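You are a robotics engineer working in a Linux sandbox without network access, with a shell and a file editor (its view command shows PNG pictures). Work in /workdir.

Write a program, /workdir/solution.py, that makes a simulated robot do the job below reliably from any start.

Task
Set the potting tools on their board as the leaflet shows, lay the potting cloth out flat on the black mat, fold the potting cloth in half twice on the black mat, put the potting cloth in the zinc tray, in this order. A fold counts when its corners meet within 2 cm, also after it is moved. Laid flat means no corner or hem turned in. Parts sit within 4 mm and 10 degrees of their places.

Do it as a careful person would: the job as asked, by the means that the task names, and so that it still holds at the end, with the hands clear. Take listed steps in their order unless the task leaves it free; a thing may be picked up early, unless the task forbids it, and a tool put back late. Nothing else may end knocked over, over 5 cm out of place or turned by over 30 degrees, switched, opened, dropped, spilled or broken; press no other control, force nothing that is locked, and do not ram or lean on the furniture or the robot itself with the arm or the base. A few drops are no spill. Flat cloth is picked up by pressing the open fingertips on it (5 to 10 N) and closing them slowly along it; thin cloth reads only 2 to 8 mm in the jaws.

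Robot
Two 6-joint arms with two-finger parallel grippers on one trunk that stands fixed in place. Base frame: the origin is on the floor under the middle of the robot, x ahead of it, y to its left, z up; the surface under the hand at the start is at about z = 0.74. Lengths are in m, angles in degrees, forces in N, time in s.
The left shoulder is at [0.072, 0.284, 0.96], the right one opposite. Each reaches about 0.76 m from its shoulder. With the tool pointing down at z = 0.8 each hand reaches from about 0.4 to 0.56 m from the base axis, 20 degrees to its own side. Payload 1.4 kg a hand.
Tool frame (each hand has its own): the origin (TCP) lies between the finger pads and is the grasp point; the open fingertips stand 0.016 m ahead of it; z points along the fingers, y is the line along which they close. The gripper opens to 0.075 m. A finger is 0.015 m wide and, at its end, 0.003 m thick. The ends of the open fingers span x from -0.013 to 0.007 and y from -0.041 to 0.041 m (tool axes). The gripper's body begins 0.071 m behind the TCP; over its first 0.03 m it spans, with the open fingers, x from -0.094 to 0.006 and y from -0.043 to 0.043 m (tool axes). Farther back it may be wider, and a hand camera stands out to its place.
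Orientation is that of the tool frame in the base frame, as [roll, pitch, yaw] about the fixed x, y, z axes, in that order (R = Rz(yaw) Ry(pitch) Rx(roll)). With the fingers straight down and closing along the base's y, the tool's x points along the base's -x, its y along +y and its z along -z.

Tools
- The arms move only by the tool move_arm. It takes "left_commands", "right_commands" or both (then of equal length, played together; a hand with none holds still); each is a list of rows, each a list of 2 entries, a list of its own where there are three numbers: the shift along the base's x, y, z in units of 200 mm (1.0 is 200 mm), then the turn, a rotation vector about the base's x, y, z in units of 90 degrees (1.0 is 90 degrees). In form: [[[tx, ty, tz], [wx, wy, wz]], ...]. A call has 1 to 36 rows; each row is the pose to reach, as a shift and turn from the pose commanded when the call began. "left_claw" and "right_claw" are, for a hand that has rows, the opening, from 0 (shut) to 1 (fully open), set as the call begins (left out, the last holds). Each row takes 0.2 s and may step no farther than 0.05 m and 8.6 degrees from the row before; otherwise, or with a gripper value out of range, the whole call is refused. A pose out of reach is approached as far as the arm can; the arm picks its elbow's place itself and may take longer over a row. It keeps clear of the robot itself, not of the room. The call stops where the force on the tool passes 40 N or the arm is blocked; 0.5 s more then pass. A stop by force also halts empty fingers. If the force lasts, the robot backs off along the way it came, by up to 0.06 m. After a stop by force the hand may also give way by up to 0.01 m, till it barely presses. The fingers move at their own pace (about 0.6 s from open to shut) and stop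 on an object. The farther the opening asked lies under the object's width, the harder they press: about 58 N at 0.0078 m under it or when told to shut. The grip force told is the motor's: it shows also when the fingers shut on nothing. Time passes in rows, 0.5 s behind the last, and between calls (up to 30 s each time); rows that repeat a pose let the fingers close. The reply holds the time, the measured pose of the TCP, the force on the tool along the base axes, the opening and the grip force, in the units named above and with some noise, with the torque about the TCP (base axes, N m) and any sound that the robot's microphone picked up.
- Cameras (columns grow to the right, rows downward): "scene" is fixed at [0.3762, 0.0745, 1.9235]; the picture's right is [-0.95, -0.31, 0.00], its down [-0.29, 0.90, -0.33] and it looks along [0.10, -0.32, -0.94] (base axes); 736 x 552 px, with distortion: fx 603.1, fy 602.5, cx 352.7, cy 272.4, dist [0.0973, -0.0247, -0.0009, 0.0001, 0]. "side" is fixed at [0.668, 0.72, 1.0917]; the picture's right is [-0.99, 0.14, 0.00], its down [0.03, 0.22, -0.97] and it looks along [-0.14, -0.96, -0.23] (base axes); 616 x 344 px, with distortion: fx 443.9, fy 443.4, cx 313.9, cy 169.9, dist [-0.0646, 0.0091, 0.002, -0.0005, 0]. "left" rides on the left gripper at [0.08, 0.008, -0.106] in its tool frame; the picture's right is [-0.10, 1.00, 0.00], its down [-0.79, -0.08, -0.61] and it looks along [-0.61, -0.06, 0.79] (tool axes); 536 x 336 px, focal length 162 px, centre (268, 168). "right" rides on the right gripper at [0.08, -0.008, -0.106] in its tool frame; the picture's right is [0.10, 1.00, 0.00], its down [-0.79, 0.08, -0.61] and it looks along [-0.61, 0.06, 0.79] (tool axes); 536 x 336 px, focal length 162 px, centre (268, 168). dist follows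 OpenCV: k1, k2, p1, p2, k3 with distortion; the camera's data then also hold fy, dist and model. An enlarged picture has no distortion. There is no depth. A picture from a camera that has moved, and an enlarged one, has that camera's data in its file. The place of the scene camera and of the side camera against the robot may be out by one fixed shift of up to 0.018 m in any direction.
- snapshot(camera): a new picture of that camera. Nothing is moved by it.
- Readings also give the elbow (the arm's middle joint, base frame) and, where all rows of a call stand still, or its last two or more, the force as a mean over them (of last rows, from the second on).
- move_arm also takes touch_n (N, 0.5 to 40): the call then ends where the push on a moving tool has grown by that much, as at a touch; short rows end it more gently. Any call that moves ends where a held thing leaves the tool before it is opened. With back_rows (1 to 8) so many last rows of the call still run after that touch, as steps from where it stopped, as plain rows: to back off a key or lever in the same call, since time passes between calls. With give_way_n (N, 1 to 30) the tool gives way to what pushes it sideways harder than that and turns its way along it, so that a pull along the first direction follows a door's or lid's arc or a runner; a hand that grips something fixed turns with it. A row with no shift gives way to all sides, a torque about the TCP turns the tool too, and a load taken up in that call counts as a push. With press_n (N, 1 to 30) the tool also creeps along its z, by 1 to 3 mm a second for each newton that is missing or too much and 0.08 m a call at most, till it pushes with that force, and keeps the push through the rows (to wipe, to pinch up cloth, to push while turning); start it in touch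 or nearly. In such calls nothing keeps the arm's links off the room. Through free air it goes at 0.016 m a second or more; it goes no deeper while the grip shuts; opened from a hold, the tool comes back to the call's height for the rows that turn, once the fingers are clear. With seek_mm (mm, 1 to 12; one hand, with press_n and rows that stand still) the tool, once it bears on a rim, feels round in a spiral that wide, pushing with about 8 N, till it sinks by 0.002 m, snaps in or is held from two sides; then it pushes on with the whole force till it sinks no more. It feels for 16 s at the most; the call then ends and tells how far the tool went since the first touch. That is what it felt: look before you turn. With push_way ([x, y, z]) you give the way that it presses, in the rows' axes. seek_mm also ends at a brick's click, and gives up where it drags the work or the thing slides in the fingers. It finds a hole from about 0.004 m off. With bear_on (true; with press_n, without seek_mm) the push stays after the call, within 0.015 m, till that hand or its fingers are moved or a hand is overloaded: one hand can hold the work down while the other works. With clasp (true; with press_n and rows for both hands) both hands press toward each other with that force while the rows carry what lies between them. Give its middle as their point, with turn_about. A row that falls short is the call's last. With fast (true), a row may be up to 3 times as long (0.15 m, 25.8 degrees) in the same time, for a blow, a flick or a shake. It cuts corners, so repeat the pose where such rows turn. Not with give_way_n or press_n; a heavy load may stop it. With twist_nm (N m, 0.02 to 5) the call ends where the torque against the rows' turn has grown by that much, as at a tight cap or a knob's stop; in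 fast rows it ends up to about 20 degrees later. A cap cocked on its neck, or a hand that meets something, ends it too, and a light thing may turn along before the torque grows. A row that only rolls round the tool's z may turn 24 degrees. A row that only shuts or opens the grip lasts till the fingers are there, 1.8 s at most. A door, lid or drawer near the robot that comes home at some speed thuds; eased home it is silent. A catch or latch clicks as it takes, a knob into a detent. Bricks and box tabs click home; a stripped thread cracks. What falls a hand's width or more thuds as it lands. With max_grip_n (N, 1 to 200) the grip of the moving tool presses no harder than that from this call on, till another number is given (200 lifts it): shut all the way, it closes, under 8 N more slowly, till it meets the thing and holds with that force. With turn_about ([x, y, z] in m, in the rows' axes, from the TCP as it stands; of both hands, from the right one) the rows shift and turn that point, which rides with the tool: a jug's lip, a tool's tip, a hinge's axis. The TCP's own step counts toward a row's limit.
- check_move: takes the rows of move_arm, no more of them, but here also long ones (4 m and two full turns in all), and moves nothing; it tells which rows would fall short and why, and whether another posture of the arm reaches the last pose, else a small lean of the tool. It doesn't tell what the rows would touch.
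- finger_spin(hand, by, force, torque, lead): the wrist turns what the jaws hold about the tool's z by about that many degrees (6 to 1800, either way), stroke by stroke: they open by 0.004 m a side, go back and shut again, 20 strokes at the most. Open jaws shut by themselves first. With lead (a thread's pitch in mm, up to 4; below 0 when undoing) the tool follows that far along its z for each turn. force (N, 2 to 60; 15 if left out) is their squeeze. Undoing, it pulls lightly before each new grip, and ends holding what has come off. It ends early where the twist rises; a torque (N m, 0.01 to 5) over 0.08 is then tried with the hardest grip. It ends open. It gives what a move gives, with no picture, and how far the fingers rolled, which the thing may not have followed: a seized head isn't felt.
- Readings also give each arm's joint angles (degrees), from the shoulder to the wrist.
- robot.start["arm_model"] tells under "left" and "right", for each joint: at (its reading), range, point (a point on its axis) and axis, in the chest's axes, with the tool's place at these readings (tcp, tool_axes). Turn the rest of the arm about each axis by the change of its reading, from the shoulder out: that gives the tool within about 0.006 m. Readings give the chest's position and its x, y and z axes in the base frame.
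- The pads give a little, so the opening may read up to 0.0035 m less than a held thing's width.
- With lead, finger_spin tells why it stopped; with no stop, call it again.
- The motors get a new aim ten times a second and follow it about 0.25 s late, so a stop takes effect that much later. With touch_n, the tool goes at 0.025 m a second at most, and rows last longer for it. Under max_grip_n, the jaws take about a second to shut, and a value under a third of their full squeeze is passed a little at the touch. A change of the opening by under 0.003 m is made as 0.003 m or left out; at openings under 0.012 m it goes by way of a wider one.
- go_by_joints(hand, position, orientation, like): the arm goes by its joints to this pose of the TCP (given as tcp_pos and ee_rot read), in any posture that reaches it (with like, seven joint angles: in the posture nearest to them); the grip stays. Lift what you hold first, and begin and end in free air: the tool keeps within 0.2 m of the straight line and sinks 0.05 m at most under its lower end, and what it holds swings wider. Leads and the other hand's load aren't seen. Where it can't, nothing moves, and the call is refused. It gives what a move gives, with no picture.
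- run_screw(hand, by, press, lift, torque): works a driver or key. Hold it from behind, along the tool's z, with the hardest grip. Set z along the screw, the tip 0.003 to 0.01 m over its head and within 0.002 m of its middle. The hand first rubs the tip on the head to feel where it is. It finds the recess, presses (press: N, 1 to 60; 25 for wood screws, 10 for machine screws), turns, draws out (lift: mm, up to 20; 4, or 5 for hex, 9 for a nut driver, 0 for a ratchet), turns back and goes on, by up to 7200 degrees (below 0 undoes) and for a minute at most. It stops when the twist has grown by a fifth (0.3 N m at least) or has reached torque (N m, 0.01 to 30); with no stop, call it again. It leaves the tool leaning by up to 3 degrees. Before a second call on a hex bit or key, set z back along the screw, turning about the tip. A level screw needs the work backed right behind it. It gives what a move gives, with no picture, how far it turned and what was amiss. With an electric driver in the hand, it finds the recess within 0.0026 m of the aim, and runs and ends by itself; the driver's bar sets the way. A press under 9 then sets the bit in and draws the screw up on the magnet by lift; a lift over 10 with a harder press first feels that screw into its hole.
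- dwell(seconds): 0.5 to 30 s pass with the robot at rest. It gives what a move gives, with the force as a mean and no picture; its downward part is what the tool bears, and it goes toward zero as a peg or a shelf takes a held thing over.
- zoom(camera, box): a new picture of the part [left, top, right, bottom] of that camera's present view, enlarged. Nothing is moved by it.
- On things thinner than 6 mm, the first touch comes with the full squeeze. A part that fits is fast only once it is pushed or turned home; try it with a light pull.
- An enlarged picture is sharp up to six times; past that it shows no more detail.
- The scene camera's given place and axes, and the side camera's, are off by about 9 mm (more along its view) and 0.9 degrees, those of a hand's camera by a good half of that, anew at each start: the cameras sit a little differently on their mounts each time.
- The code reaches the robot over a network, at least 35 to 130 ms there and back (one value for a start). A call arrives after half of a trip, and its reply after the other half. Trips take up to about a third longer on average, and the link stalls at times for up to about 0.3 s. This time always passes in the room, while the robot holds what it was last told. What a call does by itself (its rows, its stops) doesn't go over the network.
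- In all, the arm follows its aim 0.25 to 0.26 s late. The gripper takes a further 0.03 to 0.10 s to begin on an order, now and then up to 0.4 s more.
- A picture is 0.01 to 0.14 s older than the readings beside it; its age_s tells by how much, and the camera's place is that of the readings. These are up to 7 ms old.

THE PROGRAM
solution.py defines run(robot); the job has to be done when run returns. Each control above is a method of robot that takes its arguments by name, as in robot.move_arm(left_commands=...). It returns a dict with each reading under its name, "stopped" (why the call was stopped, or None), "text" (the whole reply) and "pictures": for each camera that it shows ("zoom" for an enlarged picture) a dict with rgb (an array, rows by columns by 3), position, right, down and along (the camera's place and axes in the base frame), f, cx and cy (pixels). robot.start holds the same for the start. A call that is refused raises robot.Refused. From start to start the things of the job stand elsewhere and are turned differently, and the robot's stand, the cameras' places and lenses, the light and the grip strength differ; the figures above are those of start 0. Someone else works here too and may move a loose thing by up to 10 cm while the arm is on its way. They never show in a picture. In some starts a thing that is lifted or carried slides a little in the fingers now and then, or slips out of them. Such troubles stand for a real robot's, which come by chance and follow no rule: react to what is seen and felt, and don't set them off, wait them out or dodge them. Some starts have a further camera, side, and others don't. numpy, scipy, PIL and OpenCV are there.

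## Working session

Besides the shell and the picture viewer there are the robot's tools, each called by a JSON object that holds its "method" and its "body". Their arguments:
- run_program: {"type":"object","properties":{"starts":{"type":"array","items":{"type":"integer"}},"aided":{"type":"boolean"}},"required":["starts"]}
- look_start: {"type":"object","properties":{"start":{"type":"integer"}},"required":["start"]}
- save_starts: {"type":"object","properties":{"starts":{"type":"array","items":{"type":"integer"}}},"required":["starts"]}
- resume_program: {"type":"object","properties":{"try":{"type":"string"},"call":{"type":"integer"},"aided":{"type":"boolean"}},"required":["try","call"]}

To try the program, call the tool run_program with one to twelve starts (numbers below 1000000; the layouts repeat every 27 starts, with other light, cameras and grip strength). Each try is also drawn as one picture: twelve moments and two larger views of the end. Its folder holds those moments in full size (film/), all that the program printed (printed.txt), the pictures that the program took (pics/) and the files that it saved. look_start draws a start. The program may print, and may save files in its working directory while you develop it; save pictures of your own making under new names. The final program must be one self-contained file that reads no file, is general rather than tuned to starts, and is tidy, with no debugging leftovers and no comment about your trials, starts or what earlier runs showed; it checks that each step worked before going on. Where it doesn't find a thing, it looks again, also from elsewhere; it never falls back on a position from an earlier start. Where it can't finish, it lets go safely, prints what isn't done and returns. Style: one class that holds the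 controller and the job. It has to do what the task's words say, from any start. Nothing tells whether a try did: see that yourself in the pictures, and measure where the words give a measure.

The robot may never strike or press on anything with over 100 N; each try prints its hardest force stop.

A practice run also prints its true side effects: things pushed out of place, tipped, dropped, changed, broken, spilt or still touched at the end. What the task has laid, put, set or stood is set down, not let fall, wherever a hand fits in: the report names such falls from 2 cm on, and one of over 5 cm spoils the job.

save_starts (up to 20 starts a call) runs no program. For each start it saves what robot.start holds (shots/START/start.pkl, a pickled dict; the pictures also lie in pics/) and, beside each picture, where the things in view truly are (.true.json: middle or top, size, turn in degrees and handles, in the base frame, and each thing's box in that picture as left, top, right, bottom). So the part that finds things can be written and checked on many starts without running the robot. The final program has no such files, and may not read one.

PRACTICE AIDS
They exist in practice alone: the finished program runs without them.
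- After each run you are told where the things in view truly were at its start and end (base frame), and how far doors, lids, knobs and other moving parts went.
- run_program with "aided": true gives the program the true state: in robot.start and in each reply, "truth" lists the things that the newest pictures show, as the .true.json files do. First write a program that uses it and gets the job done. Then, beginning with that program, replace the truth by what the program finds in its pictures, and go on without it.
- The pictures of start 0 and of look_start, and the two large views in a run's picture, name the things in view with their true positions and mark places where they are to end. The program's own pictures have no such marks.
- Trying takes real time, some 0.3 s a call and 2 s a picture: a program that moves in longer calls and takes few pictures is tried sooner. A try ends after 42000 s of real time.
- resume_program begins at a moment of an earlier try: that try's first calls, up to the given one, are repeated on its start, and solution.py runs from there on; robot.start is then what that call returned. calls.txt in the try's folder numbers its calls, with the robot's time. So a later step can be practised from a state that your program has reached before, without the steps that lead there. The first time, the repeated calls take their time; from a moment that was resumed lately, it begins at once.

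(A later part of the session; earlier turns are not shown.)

View /workdir/tmp/m.png

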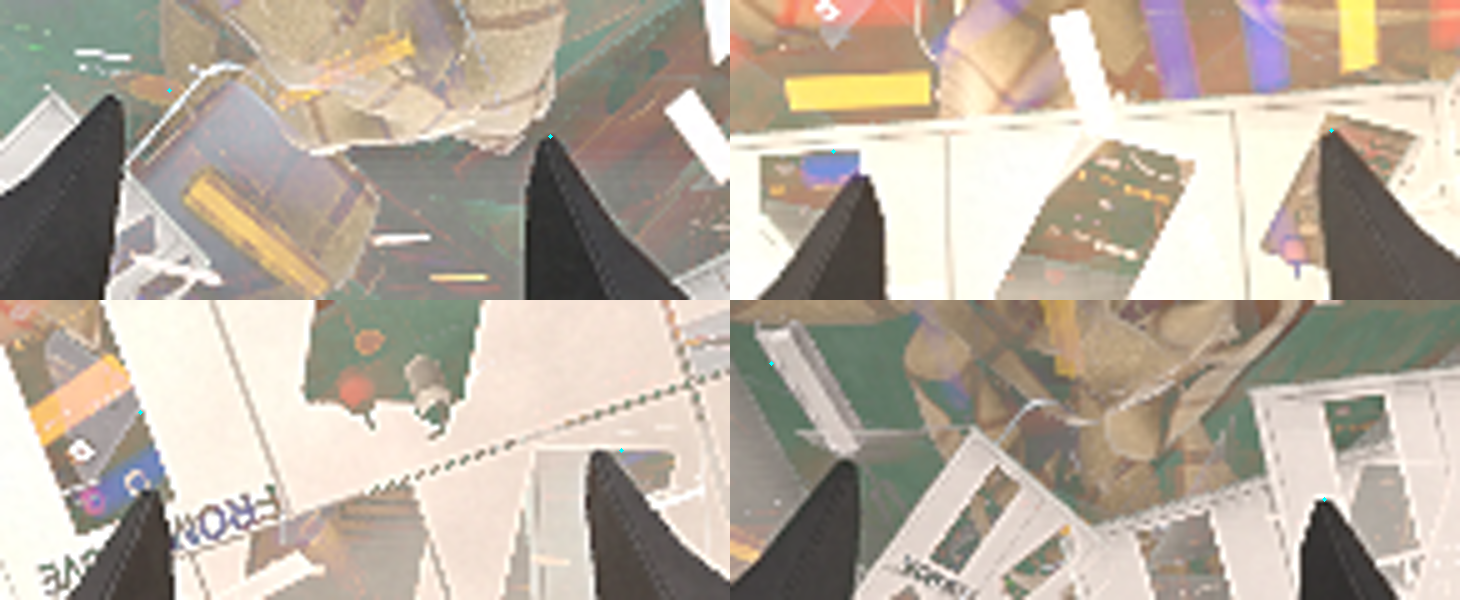

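```bash
cd /workdir; python3 - <<'E'
def sub(f,a,b):
    s=open(f).read();assert s.count(a)==1,(f,a,s.count(a));open(f,'w').write(s.replace(a,b))
sub('src/c_body.py','''        dark = np.percentile(patch, 6)
        light = np.maximum(cv2.dilate(patch, np.ones((17, 17), np.uint8)), dark + 50)
        labels = ndimage.label(patch < (dark + light) / 2)[0]
        rows, columns = np.nonzero(labels == 1 + np.bincount(labels[-1], minlength=2)[1:].argmax())
''','''        dark = np.percentile(patch[-60:], 15)
        labels = ndimage.label(ndimage.binary_opening(patch < dark + 22, iterations=3))[0]
        core = labels == 1 + np.bincount(labels[-2 - 3], minlength=2)[1:].argmax()
        light = np.maximum(ndimage.grey_dilation(ndimage.grey_opening(patch, 15), 17), dark + 44)
        rows, columns = np.nonzero(ndimage.binary_dilation(core, iterations=5) & (patch < (dark + light) / 2))
'''.replace('-2 - 3','-5'))
E
python3 t27.py
cat > src/f_items.py <<'E'


# ---------------------------------------------------------------- the potting tools

def lathed(profile, sides=32):
    """Corner points of a body turned about z; the profile lists heights and radii in mm."""
    angles = (np.arange(sides) + 0.5) * 2 * math.pi / sides
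    return np.array([[r * math.cos(a), r * math.sin(a), z] for z, r in profile for a in angles]) / 1000


def lying(points):
    return points[:, [2, 0, 1]]


def flat_head(outline, thick):
    """Corner points of a tool's head from half of its outline, in mm."""
    return np.array([[x, s * y, z * thick / 2] for x, y in outline for s in (1, -1) for z in (1, -1)]) / 1000


def kit_item(name, seat, parts, **traits):
    """A thing made of convex (colour, points) parts; the first is the one by which it is found."""
    item = NS(name=name, seat=pose(p=seat), parts=[NS(colour=c, points=p) for c, p in parts], solids=[], **traits)
    points = []
    for part in item.parts:
        low, high = part.points.min(0), part.points.max(0)
        half = (high - low) / 2
        radius = half[:2].min() * item.upright
        item.solids.append(solid(pose(p=low + half), half - [radius, radius, 0], radius))
        lattice = np.array(list(itertools.product(*(np.linspace(a, b, math.ceil((b - a) / 0.02) + 1) for a, b in zip(low, high)))))
        points.append(lattice - np.maximum(distance_to(item.solids[-1], lattice), 0)[:, None]
                      * np.array([unit((p - low - half) * [1, 1, 0]) for p in lattice]))
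    item.bulk = np.concatenate(points)
    return item


def upright(name, well, parts, grip_height, width, force):
    """A round thing; its frame lies in the middle of its foot."""
    grasps = [pose(R, [0, 0, grip_height] + 0.003 * R[:, 0]) for yaw in np.radians(np.arange(0, 360, 15))
              for R in (hand_axes(yaw, lean) for lean in np.radians([-26, -14, 0, 12, 24, 33, 42, 52]))]
    return kit_item(name, [*well, -WELL_DEPTH], parts, upright=True, rest=0.0, width=width, force=force, grasps=np.array(grasps), tilts=[0.0])


def hand_tool(name, tag, head, head_colour="pale+mat+black"):
    """A tool with an eight-sided handle; its frame lies in the middle of that, with x toward its head."""
    grasps = [pose(R, [0.008, 0, -0.005 + abs(R[2, 0]) * 0.006] - R @ FINGERTIP) for yaw in (0, math.pi)
              for R in (hand_axes(yaw, lean) for lean in np.radians(np.arange(-24, 41, 8)))]
    parts = [("pale" if tag == "white" else tag, lying(lathed([(-39, 7), (-36, 9.74), (36, 9.74), (39, 7)], 8)))]
    parts += [(head_colour, head[0])] + [(None, points) for points in head[1:]]
    return kit_item(name, [SLOT_X, TAGS[tag], 0.009 - SLOT_DEPTH], parts, upright=False, rest=0.009, width=0.018, force=25,
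                    grasps=np.array(grasps), tilts=np.radians([0, -9, 9, -17, 17]))


def shaft(end):
    return lying(lathed([(41, 1.9), (end, 1.9)], 8))


WELL_DEPTH, SLOT_DEPTH, SLOT_X = 0.009, 0.005, -0.040
SPOUT = np.vstack([lathed([(112, 2)], 6), lathed([(124, 1.8)], 6) + [0.017, 0, 0]])
# In the order of the leaflet's steps.
KIT = [
    upright("air blower", (0.041, 0.136), [
        ("orange", lathed([(13, 17), (18, 20.3), (23, 22.5), (30, 24.2), (39, 24.6), (48, 24.0), (55, 21.5), (73, 7.3)])),
        ("black", lathed([(0, 17.5), (13, 17.5)])), ("black", lathed([(73, 7.3), (82, 3)], 12)),
        ("black", lathed([(82, 3), (112, 1.8)], 8))], 0.043, 0.049, 10),
    upright("squeeze bottle", (-0.043, 0.136), [
        ("pale", lathed([(0, 19.5), (2.5, 21), (64, 21), (80, 11)])), ("black", lathed([(80, 11), (91, 11), (97, 3)], 16)),
        ("black", lathed([(97, 2), (112, 2)], 6)), ("black", SPOUT)], 0.055, 0.042, 10),
    upright("twine spool", (0.041, 0.066), [
        ("tan", lathed([(45, 19), (50, 19)])), ("tan", lathed([(5, 17.7), (45, 17.7)])), ("tan", lathed([(0, 19), (5, 19)]))],
        0.036, 0.036, 16),
    upright("powder tub", (-0.043, 0.066), [
        ("green", lathed([(34, 25), (47, 25)])), ("green", lathed([(10, 24.2), (34, 24.2)])), (None, lathed([(0, 24), (10, 24)]))],
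        0.036, 0.05, 14),
    hand_tool("white fork", "white", [shaft(72), flat_head([(72, 7), (107, 7)], 2)]),
    hand_tool("purple dibber", "purple", [shaft(90), shaft(103)]),
    hand_tool("blue brush", "blue", [flat_head([(62, 8), (99, 11), (102, 0)], 5), flat_head([(39, 8), (62, 8)], 6)], "wood+tan"),
    hand_tool("yellow rake", "yellow", [shaft(74), flat_head([(74, 13), (104, 13)], 18) + [0, 0, 0.003]]),
    hand_tool("red spade", "red", [shaft(59), flat_head([(60, 11), (106, 11)], 3)]),
]


def convex_outline(cam, T, part):
    """The part's corner points that make its outline in this camera, in order, and their pixels."""
    pixels = project(cam, apply(T, part.points)).astype(np.float32)
    hull = cv2.convexHull(pixels, returnPoints=False)[:, 0]
    return part.points[hull], pixels[hull]


def silhouette(cam, T, item, step=0.0025):
    """The stretches of an item's coloured parts' outlines that its other parts leave in view."""
    eye = apply(inverse(T), cam.T[:3, 3])
    outlines = [convex_outline(cam, T, part) for part in item.parts]
    edges = []
    for part, (corners, _) in zip(item.parts, outlines):
        if part.colour is None:
            continue
        sides = np.roll(corners, -1, 0) - corners
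        lengths = np.linalg.norm(np.cross(sides, unit(corners[0] - eye)), axis=1) + 1e-9
        at = np.arange(step / 2, lengths.sum(), step)
        k = np.searchsorted(lengths.cumsum(), at)
        points = corners[k] + sides[k] * (1 - (lengths.cumsum()[k] - at) / lengths[k])[:, None]
        tangents, normals = sides[k] / np.linalg.norm(sides[k], axis=1)[:, None], np.cross(sides[k], points - eye)
        normals /= (np.linalg.norm(normals, axis=1) * np.sign(((points - part.points.mean(0)) * normals).sum(1)))[:, None]
        beside, shown = project(cam, apply(T, points + 0.0008 * normals)), np.ones(len(points), bool)
        for other, (_, hull) in zip(item.parts, outlines):
            in_front = norm(other.points.mean(0) - eye) < norm(part.points.mean(0) - eye)
            if other is not part and (in_front or other.colour == part.colour):
                shown &= [cv2.pointPolygonTest(hull, tuple(u), False) < 0 for u in beside.tolist()]
        edges.append(edge(points[shown], normals[shown], part.colour, tangents=tangents[shown]))
    return [e for e in edges if len(e.points)]


def outline_scores(cam, edges, poses, depth):
    """How well an outline shows at each of the poses, judged at this depth on either side of it."""
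    total = np.zeros(len(poses))
    for e in edges:
        image = likeness(cam, e.inside)
        for i in range(0, len(poses), 8000):
            inner, outer = (project(cam, placed(poses[i:i + 8000], e.points + s * depth * e.normals)) for s in (-1, 1))
            total[i:i + 8000] += stands_out(sample(image, inner), sample(image, outer), sample(cam.image, inner) - sample(cam.image, outer)).sum(1)
    return total / max(1, sum(len(e.points) for e in edges))


def match_item(cam, item, poses, step, yaw_step, keep=5):
    """The one among the poses, refined, where an item's outline shows best, and its score."""
    def scores(trials, spacing, depth):
        total, (turns, kinds) = np.zeros(len(trials)), np.unique(trials[:, :3, :3].round(1).reshape(-1, 9), axis=0, return_inverse=True)
        for k in range(len(turns)):
            alike = trials[kinds.ravel() == k]
            total[kinds.ravel() == k] = outline_scores(cam, silhouette(cam, alike[len(alike) // 2], item, spacing), alike, depth)
        return total

    best = poses[np.argsort(-scores(poses, 0.009, 0.6 * step))[:keep]]
    for _ in range(2):
        step, yaw_step = step / 2, yaw_step / 2
        moves = np.unique(np.array(list(itertools.product((0, -1, 1), repeat=3))) * [step, step, yaw_step], axis=0)
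        trials = np.array([[slid(T, m) for m in moves] for T in best])
        found = np.array([outline_scores(cam, silhouette(cam, T, item, 0.004), t, max(0.001, 0.7 * step)) for T, t in zip(best, trials)])
        best = trials[np.arange(len(best)), found.argmax(1)]
    return best[found.max(1).argmax()], float(found.max())


def fit_item(cam, item, T, axes, spread, reaches, hidden=None):
    """Fits an item's pose to a picture; the spread is of its turn and shift along the axes, the reaches are in mm."""
    def moved(v):
        return nudged(T, np.r_[axes @ v[:3], axes @ v[3:]])

    def views(v):
        return [(cam, moved(v), lambda: silhouette(cam, moved(v), item), hidden)]

    scale = 0.001 * cam.f[0] / ((T[:3, 3] - cam.T[:3, 3]) @ cam.T[:3, 2])
    fit = fit_outlines(views, spread, [max(1, round(r * scale)) for r in reaches], tolerance=max(1.0, 0.45 * scale))
    fit.pose = moved(fit.v)
    return fit
E
cat > t28.py <<'E'
exec(open('mock.py').read())
L=pickle.load(open('runs/009_start28/log.pkl','rb'));t=truth(28)
NAMES={'air blower':'air blower','squeeze bottle':'squeeze bottle','twine spool':'twine spool','powder tub':'sealed powder tub','white fork':'white mini fork','purple dibber':'purple mini dibber','blue brush':'blue mini brush','yellow rake':'yellow mini rake','red spade':'red mini spade'}
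def true_item(it,t):
    x=t[NAMES[it.name]];T=TT(x)
    return shifted(T,[0,0,-x['size'][2]/2]) if it.upright else TT(x,x['foot_top_z'][0]+.009)@pose(p=[.039-x['size'][0]/2,0,0])
def draw(im,cam,T,it,col=(0,255,255)):
    for e in silhouette(cam,T,it,.002): dots(im,project(cam,apply(T,e.points)),col)
if __name__=='__main__':
  g=L['state']['gains'];cam=develop(NS(**L['tray']),g['scene']);im=cam.rgb.copy();tray=L['state']['tray']
  for it in KIT:
    t0=time.time();T0=true_item(it,t)
    places=apply(tray,box_grid((0,0),(.15,.135),.004,it.rest))
    mid=it.parts[0].points.mean(0);ok=sample(likeness(cam,it.parts[0].colour),project(cam,places+mid)[None])[0]>.4
    P=level_poses(places[ok],[0] if it.upright else np.radians(np.arange(0,360,8)))
    T,sc=match_item(cam,it,P,.004,0 if it.upright else .14);t1=time.time()
    f=fit_item(cam,it,T,np.eye(3),[1e-4,1e-4,.05,.003,.003,1e-4],(2,1))
    print(it.name,len(P),'%.2f'%sc,np.round((T-T0)[:3,3]*1e3,1),np.round((f.pose-T0)[:3,3]*1e3,1),'%.1f'%math.degrees(wrap(heading(f.pose[:,0])-heading(T0[:,0]))),'%.2f'%f.share,'%.1fs %.1fs'%(t1-t0,time.time()-t1));draw(im,cam,f.pose,it)
  ims=[]
  for n,c,z in L['items'][::2]:
    it=next(i for i in KIT if NAMES[i.name]==n);cam=develop(NS(**z),g['right']);T0=true_item(it,t)
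    P=level_poses(box_grid(T0[:2,3],(.015,.015),.003,T0[2,3]),heading(T0[:,0])+np.radians([0] if it.upright else [-6,0,6]))
    T,sc=match_item(cam,it,P,.003,0 if it.upright else .1);f=fit_item(cam,it,T,np.eye(3),[.008,.008,.05,.005,.005,.005],(3,2,1,1))
    print(n,'%.2f'%sc,np.round((T-T0)[:3,3]*1e3,1),np.round((f.pose-T0)[:3,3]*1e3,1),np.round(np.degrees(f.v[:3]),1),'%.2f'%f.share,np.round(np.sqrt(np.diag(f.covariance))[3:]*1e3,2))
    x=cam.rgb.copy();draw(x,cam,f.pose,it);o=np.zeros((336,400,3),np.uint8);x=x[:336,:400];o[:x.shape[0],:x.shape[1]]=x;ims.append(o)
  ims.append(0*ims[0]);save('tmp/m.png',im);save('tmp/m2.png',np.vstack([np.hstack(ims[:4]),np.hstack(ims[4:])]))
E
python3 t28.py
```

```text
1 [-4. -2.] max 3.7 [ 0.3  0.1 -0.1  0.  -0.1 -0.2  0.2 -0.2] ([1.1, 6.0, 0.1], [1.6, 5.2, -0.8]) ([-2.9, 6.5, -4.6], [-5.1, 6.0, -8.7]) 4s
2 [-5.  4.] max 3.1 [ 0.4  0.1 -0.2 -0.  -0.  -0.  -0.   0.1] ([-0.2, 4.2, -4.1], [0.5, 3.2, -7.9]) ([1.2, 0.2, -2.8], [1.0, 0.7, -1.3]) 4s
5 [6. 3.] max 2.8 [ 0.2 -0.  -0.2  0.   0.  -0.   0.  -0. ] ([5.8, -1.3, -4.6], [6.0, -0.9, -7.1]) ([-1.9, -0.9, 3.3], [-2.7, -1.5, 0.4]) 4s
11 [-20.   2.] max 7.1 [ 0.1 -0.  -0.1 -0.  -0.1 -0.   0.1  0. ] ([7.6, -0.3, -1.5], [7.6, -0.4, -1.8]) ([-3.0, 1.4, 2.9], [-3.4, 1.6, 5.7]) 4s
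13 [ 2. -3.] max 2.5 [ 0.2 -0.1 -0.2  0.   0.1  0.  -0.2 -0.1] ([-4.1, 1.6, 7.4], [-3.0, 1.3, 2.2]) ([-5.7, -4.3, 6.8], [-5.6, -3.2, 3.2]) 4s
16 [-0.  3.] max 2.8 [ 0.2  0.  -0.2 -0.   0.1  0.1 -0.2 -0. ] ([4.3, -0.4, 0.4], [5.0, -0.1, -2.5]) ([0.8, 1.0, 0.0], [1.7, 1.6, -1.0]) 4s
17 [-14.   7.] max 6.3 [ 0.3 -0.  -0.3  0.2  0.1 -0.  -0.1 -0.1] ([-3.7, 0.9, 6.5], [-2.0, 0.6, 5.1]) ([-3.2, 2.2, 5.0], [-3.2, 1.9, 1.7]) 4s
20 [5. 4.] max 2.3 [-0.2 -0.3  0.   0.2  0.1  0.1 -0.1 -0.1] ([8.5, -3.1, -4.5], [7.9, -3.5, -5.0]) ([6.5, 6.5, 4.2], [6.6, 6.3, 0.8]) 5s
23 [-8.  5.] max 3.3 [ 0.2 -0.  -0.2  0.1 -0.  -0.   0.1 -0.2] ([2.9, 0.3, 3.1], [3.7, -0.5, 2.2]) ([1.8, 3.7, -9.1], [0.7, 3.6, -12.4]) 5s
26 [ 7. -5.] max 3.1 [ 0.3 -0.1 -0.3  0.3  0.1  0.   0.  -0.1] ([-1.6, -3.6, -2.5], [0.5, -4.7, -3.6]) ([0.7, 2.3, 12.5], [0.5, 2.0, 8.1]) 4s
air blower 131 0.63 [2.2 2.4 0.5] [1.4 2.9 0.5] 103.1 0.94 0.0s 0.0s
squeeze bottle 4156 0.50 [-0.6  3.5  0.5] [-0.3  3.4  0.5] 103.0 0.68 0.0s 0.0s
twine spool 118 0.62 [-0.6  3.7  0.5] [-1.   4.   0.5] 103.1 0.94 0.0s 0.0s
powder tub 131 0.44 [ 9.2 -2.1  1. ] [ 8.9 -2.2  1. ] 102.9 0.48 0.0s 0.0s
white fork 194670 0.62 [207.  -48.5   0.5] [206.5 -47.9   0.5] -89.0 0.61 1.2s 0.0s
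purple dibber 3555 0.67 [0.4 1.3 0.5] [-1.   1.5  0.5] 0.3 0.83 0.1s 0.0s
blue brush 4275 0.57 [1.3 1.5 0.5] [-0.   2.1  0.5] 0.8 0.71 0.1s 0.0s
yellow rake 4320 0.82 [-1.4  2.7  0.5] [-1.9  2.2  0.5] 0.4 0.87 0.1s 0.0s
red spade 3870 0.80 [0.8 1.6 0.5] [-0.3  2.2  0.5] 0.5 0.77 0.1s 0.0s
air blower 0.86 [-0.8 -0.8  0. ] [-1.2 -1.1 -0.1] [-0.7  0.   0.4] 0.90 [0.76 0.28 0.87]
squeeze bottle 0.70 [-2.2  0.8  0. ] [-3.4 -0.1  0.5] [-0.5 -0.  -0. ] 0.65 [0.99 0.26 0.86]
sealed powder tub 0.34 [-5.2  0.8  0. ] [-2.3  0.8 -2.2] [-0.  0. -0.] 0.47 [1.69 0.35 1.36]
twine spool 0.72 [-4.5  0.8  0. ] [-3.2  1.1 -1.5] [-0.2 -0.  -0.1] 0.91 [0.86 0.24 0.92]
red mini spade 0.62 [-6.  -2.3  0. ] [-6.  -2.6 -0.8] [ 0.   0.  -0.4] 0.76 [0.99 0.23 2.83]
white mini fork 0.45 [13.5 -3.8  0. ] [14.1 -4.1 -2.6] [ 0.  -0.  -0.3] 0.60 [1.43 0.21 2.85]
yellow mini rake 0.66 [-5.3  0.8  0. ] [-5.   1.1 -1.7] [ 0.  -0.  -0.9] 0.82 [0.98 0.33 2.85]
```

View /workdir/tmp/m.png

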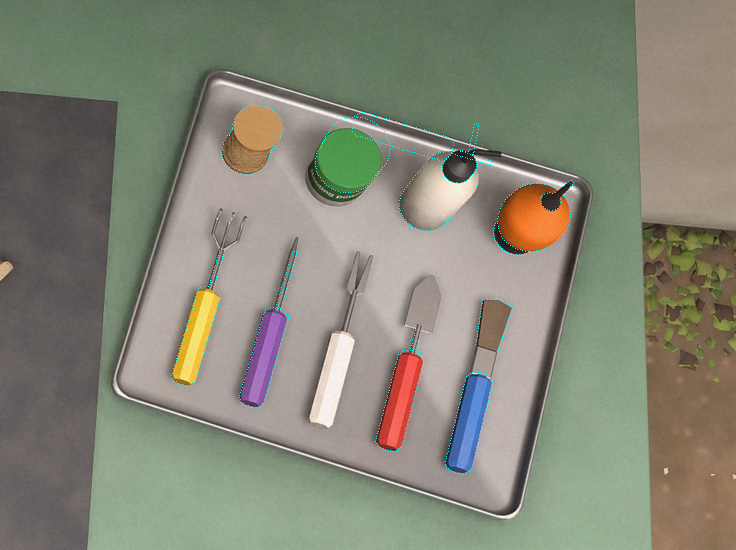

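View /workdir/tmp/m2.png

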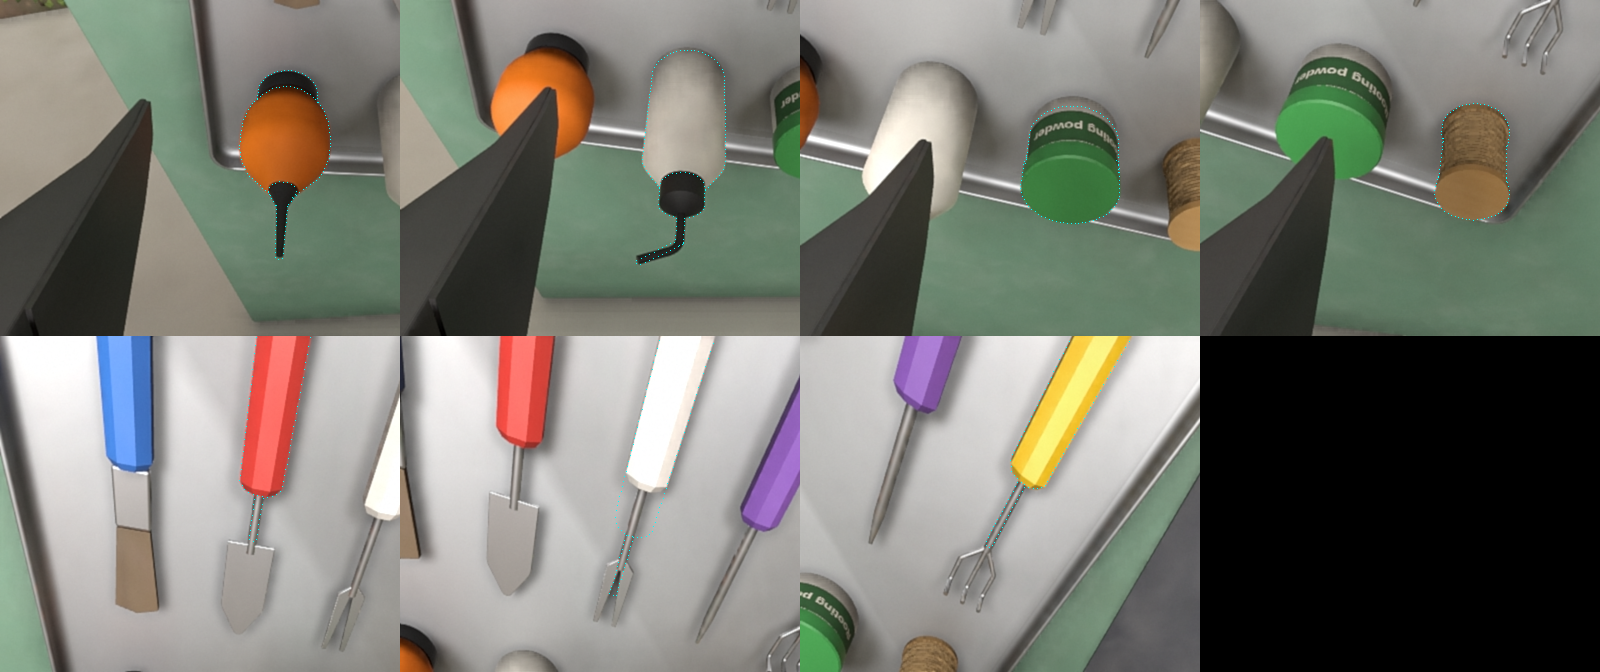

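```bash
cd /workdir; cat > t29.py <<'E'
exec(open('t28.py').read().split("if __name__")[0])
g=L['state']['gains'];cam=develop(NS(**L['tray']),g['scene']);print(g)
for p in ((350,155),(325,190),(335,196),(258,120),(245,155),(440,195),(335,380),(355,380),(300,300)): print(p,cam.image[p[1],p[0]],cam.tones[p[1],p[0]])
z=L['items'][4][2];cam=develop(NS(**z),g['right'])
for p in ((272,190),(272,145),(250,125),(272,105)): print(p,cam.image[p[1],p[0]],cam.tones[p[1],p[0]])
E
python3 t29.py
```

```text
{'scene': array([0.9968, 1.0425, 1.0927]), 'right': array([0.747 , 0.7609, 0.7604]), 'left': array([0.8189, 0.8546, 0.8677]), 'side': array([0.7494, 0.7644, 0.7765])}
(350, 155) [ 73.3664 155.7735  83.1373] [-0.6995 -0.5861  5.0985]
(325, 190) [121.9865 135.4378 115.8685] [-0.0985 -0.1467  4.9659]
(335, 196) [61.4052 81.2436 56.0394] [-0.2514 -0.3319  4.4914]
(258, 120) [195.0622 151.9157  99.2521] [ 0.2389 -0.3995  5.0746]
(245, 155) [167.4438 135.2245  95.5392] [ 0.2029 -0.3245  4.9644]
(440, 195) [241.9237 232.156  223.5781] [ 0.0399 -0.0364  5.4813]
(335, 380) [248.0057 248.5292 252.6851] [-0.002   0.0161  5.5472]
(355, 380) [163.8591 159.3974 162.2587] [0.0263 0.0169 5.1204]
(300, 300) [176.6842 174.2815 177.6509] [0.0131 0.0183 5.2056]
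(272, 190) [42.992  88.1129 44.775 ] [-0.6339 -0.5995  4.5655]
(272, 145) [38.6403 78.1577 41.5647] [-0.6137 -0.5529  4.4562]
(250, 125) [73.5508 81.588  67.2911] [-0.094  -0.1739  4.4952]
(272, 105) [99.1663 96.6942 90.8783] [ 0.0233 -0.0572  4.651 ]
```

```bash
cd /workdir; python3 - <<'E'
def sub(f,a,b):
    s=open(f).read();assert s.count(a)==1,(f,a,s.count(a));open(f,'w').write(s.replace(a,b))
sub('src/f_items.py','''    total = np.zeros(len(poses))
    for e in edges:
        image = likeness(cam, e.inside)
        for i in range(0, len(poses), 8000):
            inner, outer = (project(cam, placed(poses[i:i + 8000], e.points + s * depth * e.normals)) for s in (-1, 1))
            total[i:i + 8000] += stands_out(sample(image, inner), sample(image, outer), sample(cam.image, inner) - sample(cam.image, outer)).sum(1)
    return total / max(1, sum(len(e.points) for e in edges))
''','''    total, weight = np.zeros(len(poses)), 1e-9
    for e in edges:
        image, rarity = likeness(cam, e.inside), np.exp(4 * (e.normals @ e.normals.T - 1)).sum(1) ** -0.8
        rarity *= math.sqrt(len(rarity)) / rarity.sum() * (1 if e is edges[0] else 0.6)
        weight += rarity.sum()
        for i in range(0, len(poses), 8000):
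            inner, outer = (project(cam, placed(poses[i:i + 8000], e.points + s * depth * e.normals)) for s in (-1, 1))
            step = sample(cam.image, inner) - sample(cam.image, outer)
            total[i:i + 8000] += stands_out(sample(image, inner), sample(image, outer), step) @ rarity
    return total / weight
''')
E
cat > t29.py <<'E'
exec(open('t28.py').read().split("if __name__")[0])
D=pickle.load(open('runs/030_start1/log.pkl','rb'));ck=pickle.load(open('runs/022_start1/ck_41.pkl','rb'));ims=[]
for n,z,tt in D[:4]:
    it=next(i for i in KIT if NAMES[i.name]==n);cam=develop(NS(**z),ck['gains']['right']);T0=true_item(it,{n:tt})
    f=fit_item(cam,it,T0,np.eye(3),[.008,.008,.05,.005,.005,.005],(5,3,2,1,1));T=f.pose
    print(n,np.round((T-T0)[:3,3]*1e3,1),np.round(np.degrees(f.v[:3]),1),'%.2f'%f.share,np.round(np.sqrt(np.diag(f.covariance))[3:]*1e3,2),cam.f,norm(T[:3,3]-cam.T[:3,3]))
    x=cv2.resize(cam.rgb,None,fx=2,fy=2,interpolation=cv2.INTER_CUBIC)
    for p in it.parts:
        u=convex_outline(cam,T,p)[1];cv2.polylines(x,[np.round((u*2+.5)*8).astype(np.int32)],True,(0,255,255),1,cv2.LINE_8,3)
    u=project(cam,apply(T,it.bulk))*2;x0,y0=np.maximum(u.min(0)-25,0).astype(int);x=x[y0:y0+720,x0:x0+450];o=np.zeros((720,450,3),np.uint8);o[:x.shape[0],:x.shape[1]]=x;ims.append(o)
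save('tmp/m.png',np.hstack(ims))
E
python3 t29.py
```

```text
air blower [-2.3 -0.4 -1.5] [-0.  -0.  -0.1] 0.09 [1.56 0.86 0.45] [469.5 469.5] 0.21897347332163256
squeeze bottle [ 0.7 -4.5 -2.1] [ 0.   0.  -0.1] 0.19 [2.61 0.79 0.28] [415.7 415.7] 0.22061262041530635
sealed powder tub [0. 0. 0.] [0. 0. 0.] 0.00 [5. 5. 5.] [837.9 837.9] 0.21978179691432745
twine spool [-1.7 -3.6  1.5] [-0.1 -0.  -0. ] 0.52 [1.7  0.3  0.65] [837.9 837.9] 0.21938790899778146
```

View /workdir/tmp/m.png

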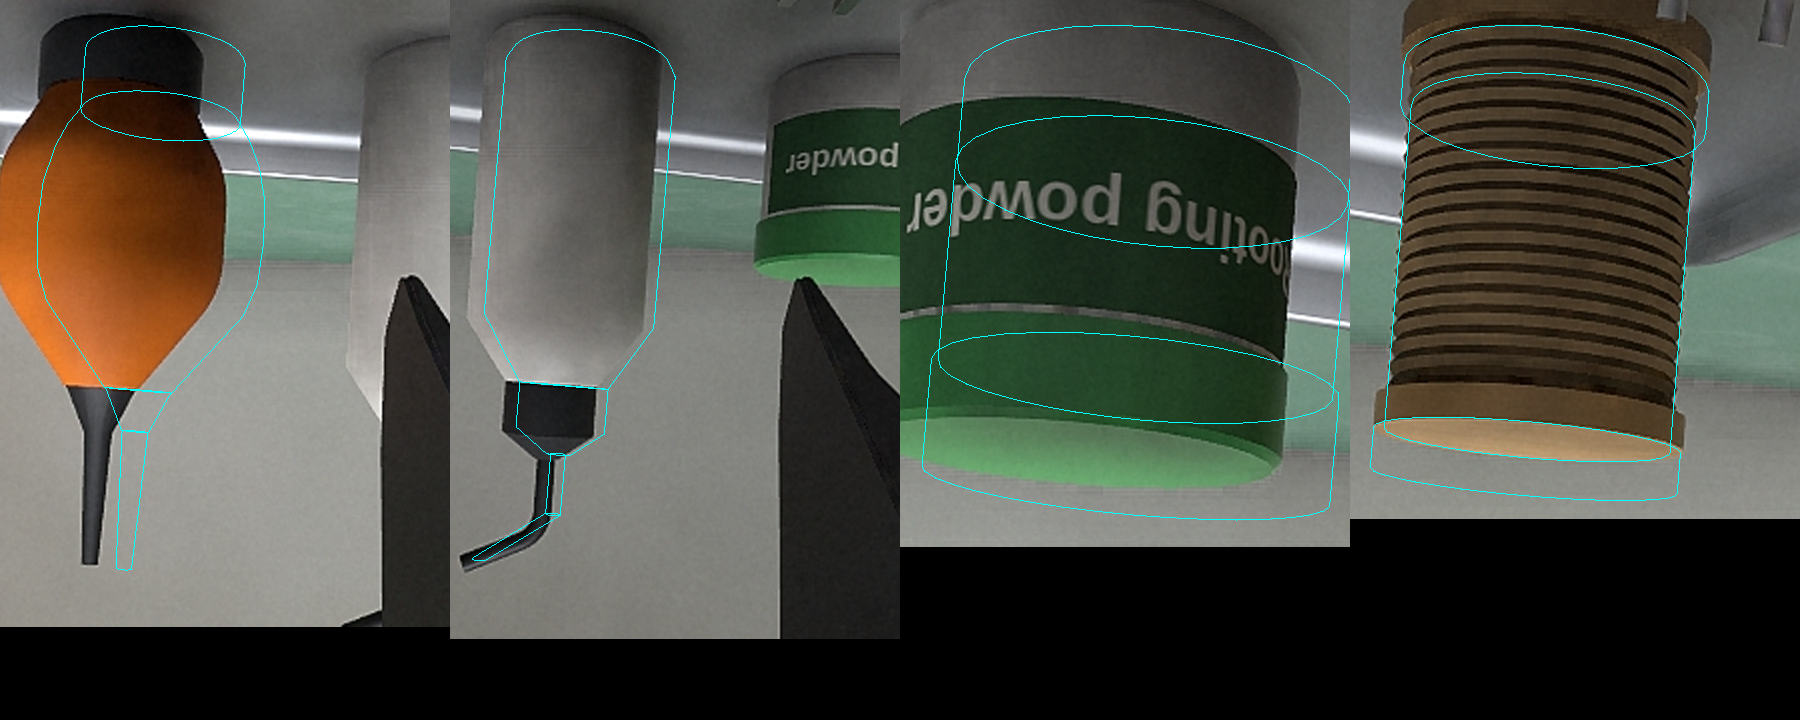

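```bash
cd /workdir; python3 - <<'E'
def sub(f,a,b):
    s=open(f).read();assert s.count(a)==1,(f,a,s.count(a));open(f,'w').write(s.replace(a,b))
f='src/b_vision.py'
sub(f,'''    "pale": ((-0.10, 0.18), (-0.22, 0.12), (4.5, 9.0), 0.06),
''','''    "pale": ((-0.10, 0.18), (-0.22, 0.12), (4.6, 9.0), 0.06),
    "grey": ((-0.10, 0.18), (-0.22, 0.14), (3.7, 9.0), 0.06),
''')
sub(f,'''"green": ((-2.0, -0.48), (-1.6, -0.35), (3.4, 9.0), 0.15)''','''"green": ((-2.0, -0.33), (-1.6, -0.28), (2.8, 9.0), 0.1)''')
sub(f,'''"tan": ((0.14, 0.42), (-0.70, -0.27), (3.9, 9.0), 0.06)''','''"tan": ((0.11, 0.42), (-0.75, -0.24), (3.0, 9.0), 0.06)''')
sub(f,'''"yellow": ((-0.10, 0.36), (-2.5, -0.62), (4.2, 9.0), 0.12)''','''"yellow": ((-0.10, 0.36), (-2.5, -0.55), (3.6, 9.0), 0.12)''')
sub(f,'''"black": ((-0.15, 0.25), (-0.2, 0.2), (0.0, 4.15), 0.1)''','''"black": ((-0.18, 0.25), (-0.25, 0.25), (0.0, 4.3), 0.1)''')
sub(f,'''def stands_out(inside, outside, step):
    """How well an outline shows: by its colour's likeness on both sides and the picture's step across it."""
    step = np.linalg.norm(step, axis=-1)
    return inside * (1 - 0.4 * outside) * 1.2 * step / (step + 9)
''','''def stands_out(inside, outside, inner, outer):
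    """How well an outline shows, by its colour's likeness and by the picture's values on its two sides."""
    step = np.linalg.norm((inner - outer) / (inner + outer + 60), axis=-1)
    return inside * (1 - 0.4 * outside) * 1.2 * step / (step + 0.025)
''')
sub(f,'profile[:, 2:-9] - profile[:, 9:-2])','profile[:, 2:-9], profile[:, 9:-2])')
f='src/f_items.py'
sub(f,'''            step = sample(cam.image, inner) - sample(cam.image, outer)
            total[i:i + 8000] += stands_out(sample(image, inner), sample(image, outer), step) @ rarity
''','''            total[i:i + 8000] += stands_out(*(sample(m, side) for m in (image, cam.image) for side in (inner, outer))) @ rarity
''')
sub(f,'("pale", lathed([(0, 19.5)','("grey", lathed([(0, 19.5)')
sub(f,'head_colour="pale+mat+black"','head_colour="grey+black"')
s=open(f).read();a=s.index('def match_item');b=s.index('def fit_item')
s=s[:a]+'''def poses_round(T, axes, ranges, steps):
    """A lattice of poses round one: turns about its origin, then shifts, along the axes."""
    counts = [round(r / s) if s else 0 for r, s in zip(ranges, steps)]
    v = np.array(list(itertools.product(*(range(-n, n + 1) for n in counts)))) * steps
    poses = np.tile(T, (len(v), 1, 1))
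    poses[:, :3, :3] = Rotation.from_rotvec(v[:, :3] @ axes.T).as_matrix() @ T[:3, :3]
    poses[:, :3, 3] += v[:, 3:] @ axes.T
    return poses


def match_item(cam, item, poses, steps, axes=np.eye(3), keep=6):
    """The pose where an item's outline shows best, sought among a lattice with these steps and refined; and its score."""
    steps, scores = np.array(steps), np.zeros(len(poses))
    kinds = np.unique(poses[:, :3, :3].round(1).reshape(-1, 9), axis=0, return_inverse=True)[1].ravel()
    for kind in range(kinds.max() + 1):
        alike = poses[kinds == kind]
        scores[kinds == kind] = outline_scores(cam, silhouette(cam, alike[len(alike) // 2], item, 0.007), alike, 0.6 * steps[3])
    best = poses[np.argsort(-scores)[:keep]]
    for steps in (steps / 2, steps / 4):
        trials = np.array([poses_round(T, axes, steps, steps) for T in best])
        scores = np.array([outline_scores(cam, silhouette(cam, T, item, 0.004), t, max(0.001, 0.7 * steps[3])) for T, t in zip(best, trials)])
        best = trials[np.arange(len(best)), scores.argmax(1)]
    return best[scores.max(1).argmax()], float(scores.max())


'''+s[b:]
open(f,'w').write(s)
sub('t28.py','match_item(cam,it,P,.004,0 if it.upright else .14)','match_item(cam,it,P,[0,0,0 if it.upright else .14,.004,.004,0])')
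sub('t28.py','''    P=level_poses(box_grid(T0[:2,3],(.015,.015),.003,T0[2,3]),heading(T0[:,0])+np.radians([0] if it.upright else [-6,0,6]))
    T,sc=match_item(cam,it,P,.003,0 if it.upright else .1)''','''    st=[0,0,0 if it.upright else .1,.003,.003,.005];P=poses_round(T0,np.eye(3),[0,0,.1,.015,.015,.005],st)
    T,sc=match_item(cam,it,P,st)''')
sub('t29.py','''    f=fit_item(cam,it,T0,''','''    st=[0,0,0,.003,.003,.005];T1,sc=match_item(cam,it,poses_round(T0,np.eye(3),[0,0,.1,.015,.015,.005],st),st);print(sc)
    f=fit_item(cam,it,T1,''')
sub('t29.py','(5,3,2,1,1)','(2,1,1)')
E
python3 t28.py; python3 t29.py
```

```text
air blower 131 0.70 [1.3 3.3 0.5] [1.4 2.9 0.5] 103.1 0.94 0.0s 0.0s
squeeze bottle 4311 0.59 [-0.6  3.5  0.5] [-0.3  3.5  0.5] 103.1 0.78 0.0s 0.0s
twine spool 136 0.87 [-0.6  3.7  0.5] [-1.   4.   0.5] 103.1 0.97 0.0s 0.0s
powder tub 139 0.67 [-1.5  4.4  1. ] [-1.1  4.   1. ] 102.9 0.61 0.0s 0.0s
white fork 193320 0.57 [ 175.9 -149.2    0.5] [ 175.4 -148.6    0.5] 90.1 0.60 1.3s 0.0s
purple dibber 3555 0.65 [0.4 1.3 0.5] [-1.   1.5  0.5] 0.3 0.83 0.1s 0.0s
blue brush 4275 0.57 [-2.5  2.4  0.5] [-1.7  2.5  0.5] -179.2 0.51 0.1s 0.0s
yellow rake 4320 0.77 [-1.5  2.8  0.5] [-2.1  2.3  0.5] 1.0 0.87 0.1s 0.0s
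red spade 3870 0.74 [-3.1  2.5  0.5] [-2.2  2.7  0.5] 0.6 0.80 0.1s 0.0s
air blower 0.95 [ 2.2 -1.5 -3.7] [-0.9 -1.3 -0.5] [-0.7  0.   0.4] 0.88 [0.77 0.28 0.89]
squeeze bottle 0.82 [-9.8  1.5  5. ] [-6.1  0.1  1.8] [-0.5  0.1  1.5] 0.82 [0.7  0.23 0.81]
sealed powder tub 0.89 [ 5.2  0.8 -7.5] [ 4.9  0.8 -7.9] [0.  0.  0.5] 0.72 [1.01 0.29 0.97]
twine spool 1.05 [-0.7  1.5 -3.8] [-3.   1.1 -1.7] [-0.2  0.  -0.1] 0.95 [0.85 0.24 0.91]
red mini spade 0.64 [-4.5 -2.3 -5. ] [-5.4 -2.7 -2.7] [ 0.  -0.   0.1] 0.97 [1.06 0.24 3.02]
white mini fork 0.45 [-6.   0.   1.2] [-5.1 -0.3 -1.7] [ 0.  -0.   0.2] 0.94 [1.04 0.23 2.86]
yellow mini rake 0.66 [-3.8  2.3 -6.2] [-3.4  1.7 -6.7] [0.  0.  0.1] 0.99 [0.97 0.36 2.76]
0.8425959232571752
air blower [-8.9 -8.1 -1.2] [-0.9  0.1  0.5] 0.83 [0.62 0.27 0.19] [469.5 469.5] 0.21504004790399836
0.7953395393075171
squeeze bottle [-6.8 -7.6 -1.7] [-0.7  0.1 -0.3] 0.79 [0.63 0.21 0.18] [415.7 415.7] 0.2139620652159196
0.8966397123084862
sealed powder tub [ 8.  -8.7 -4.5] [-0.1  0.1 -0.1] 0.71 [1.36 0.28 0.34] [837.9 837.9] 0.2289981118748887
0.9834273181264659
twine spool [-2.8 -3.9 -3.6] [-0.2 -0.1  0.2] 0.89 [1.08 0.24 0.28] [837.9 837.9] 0.22005339419821912
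```

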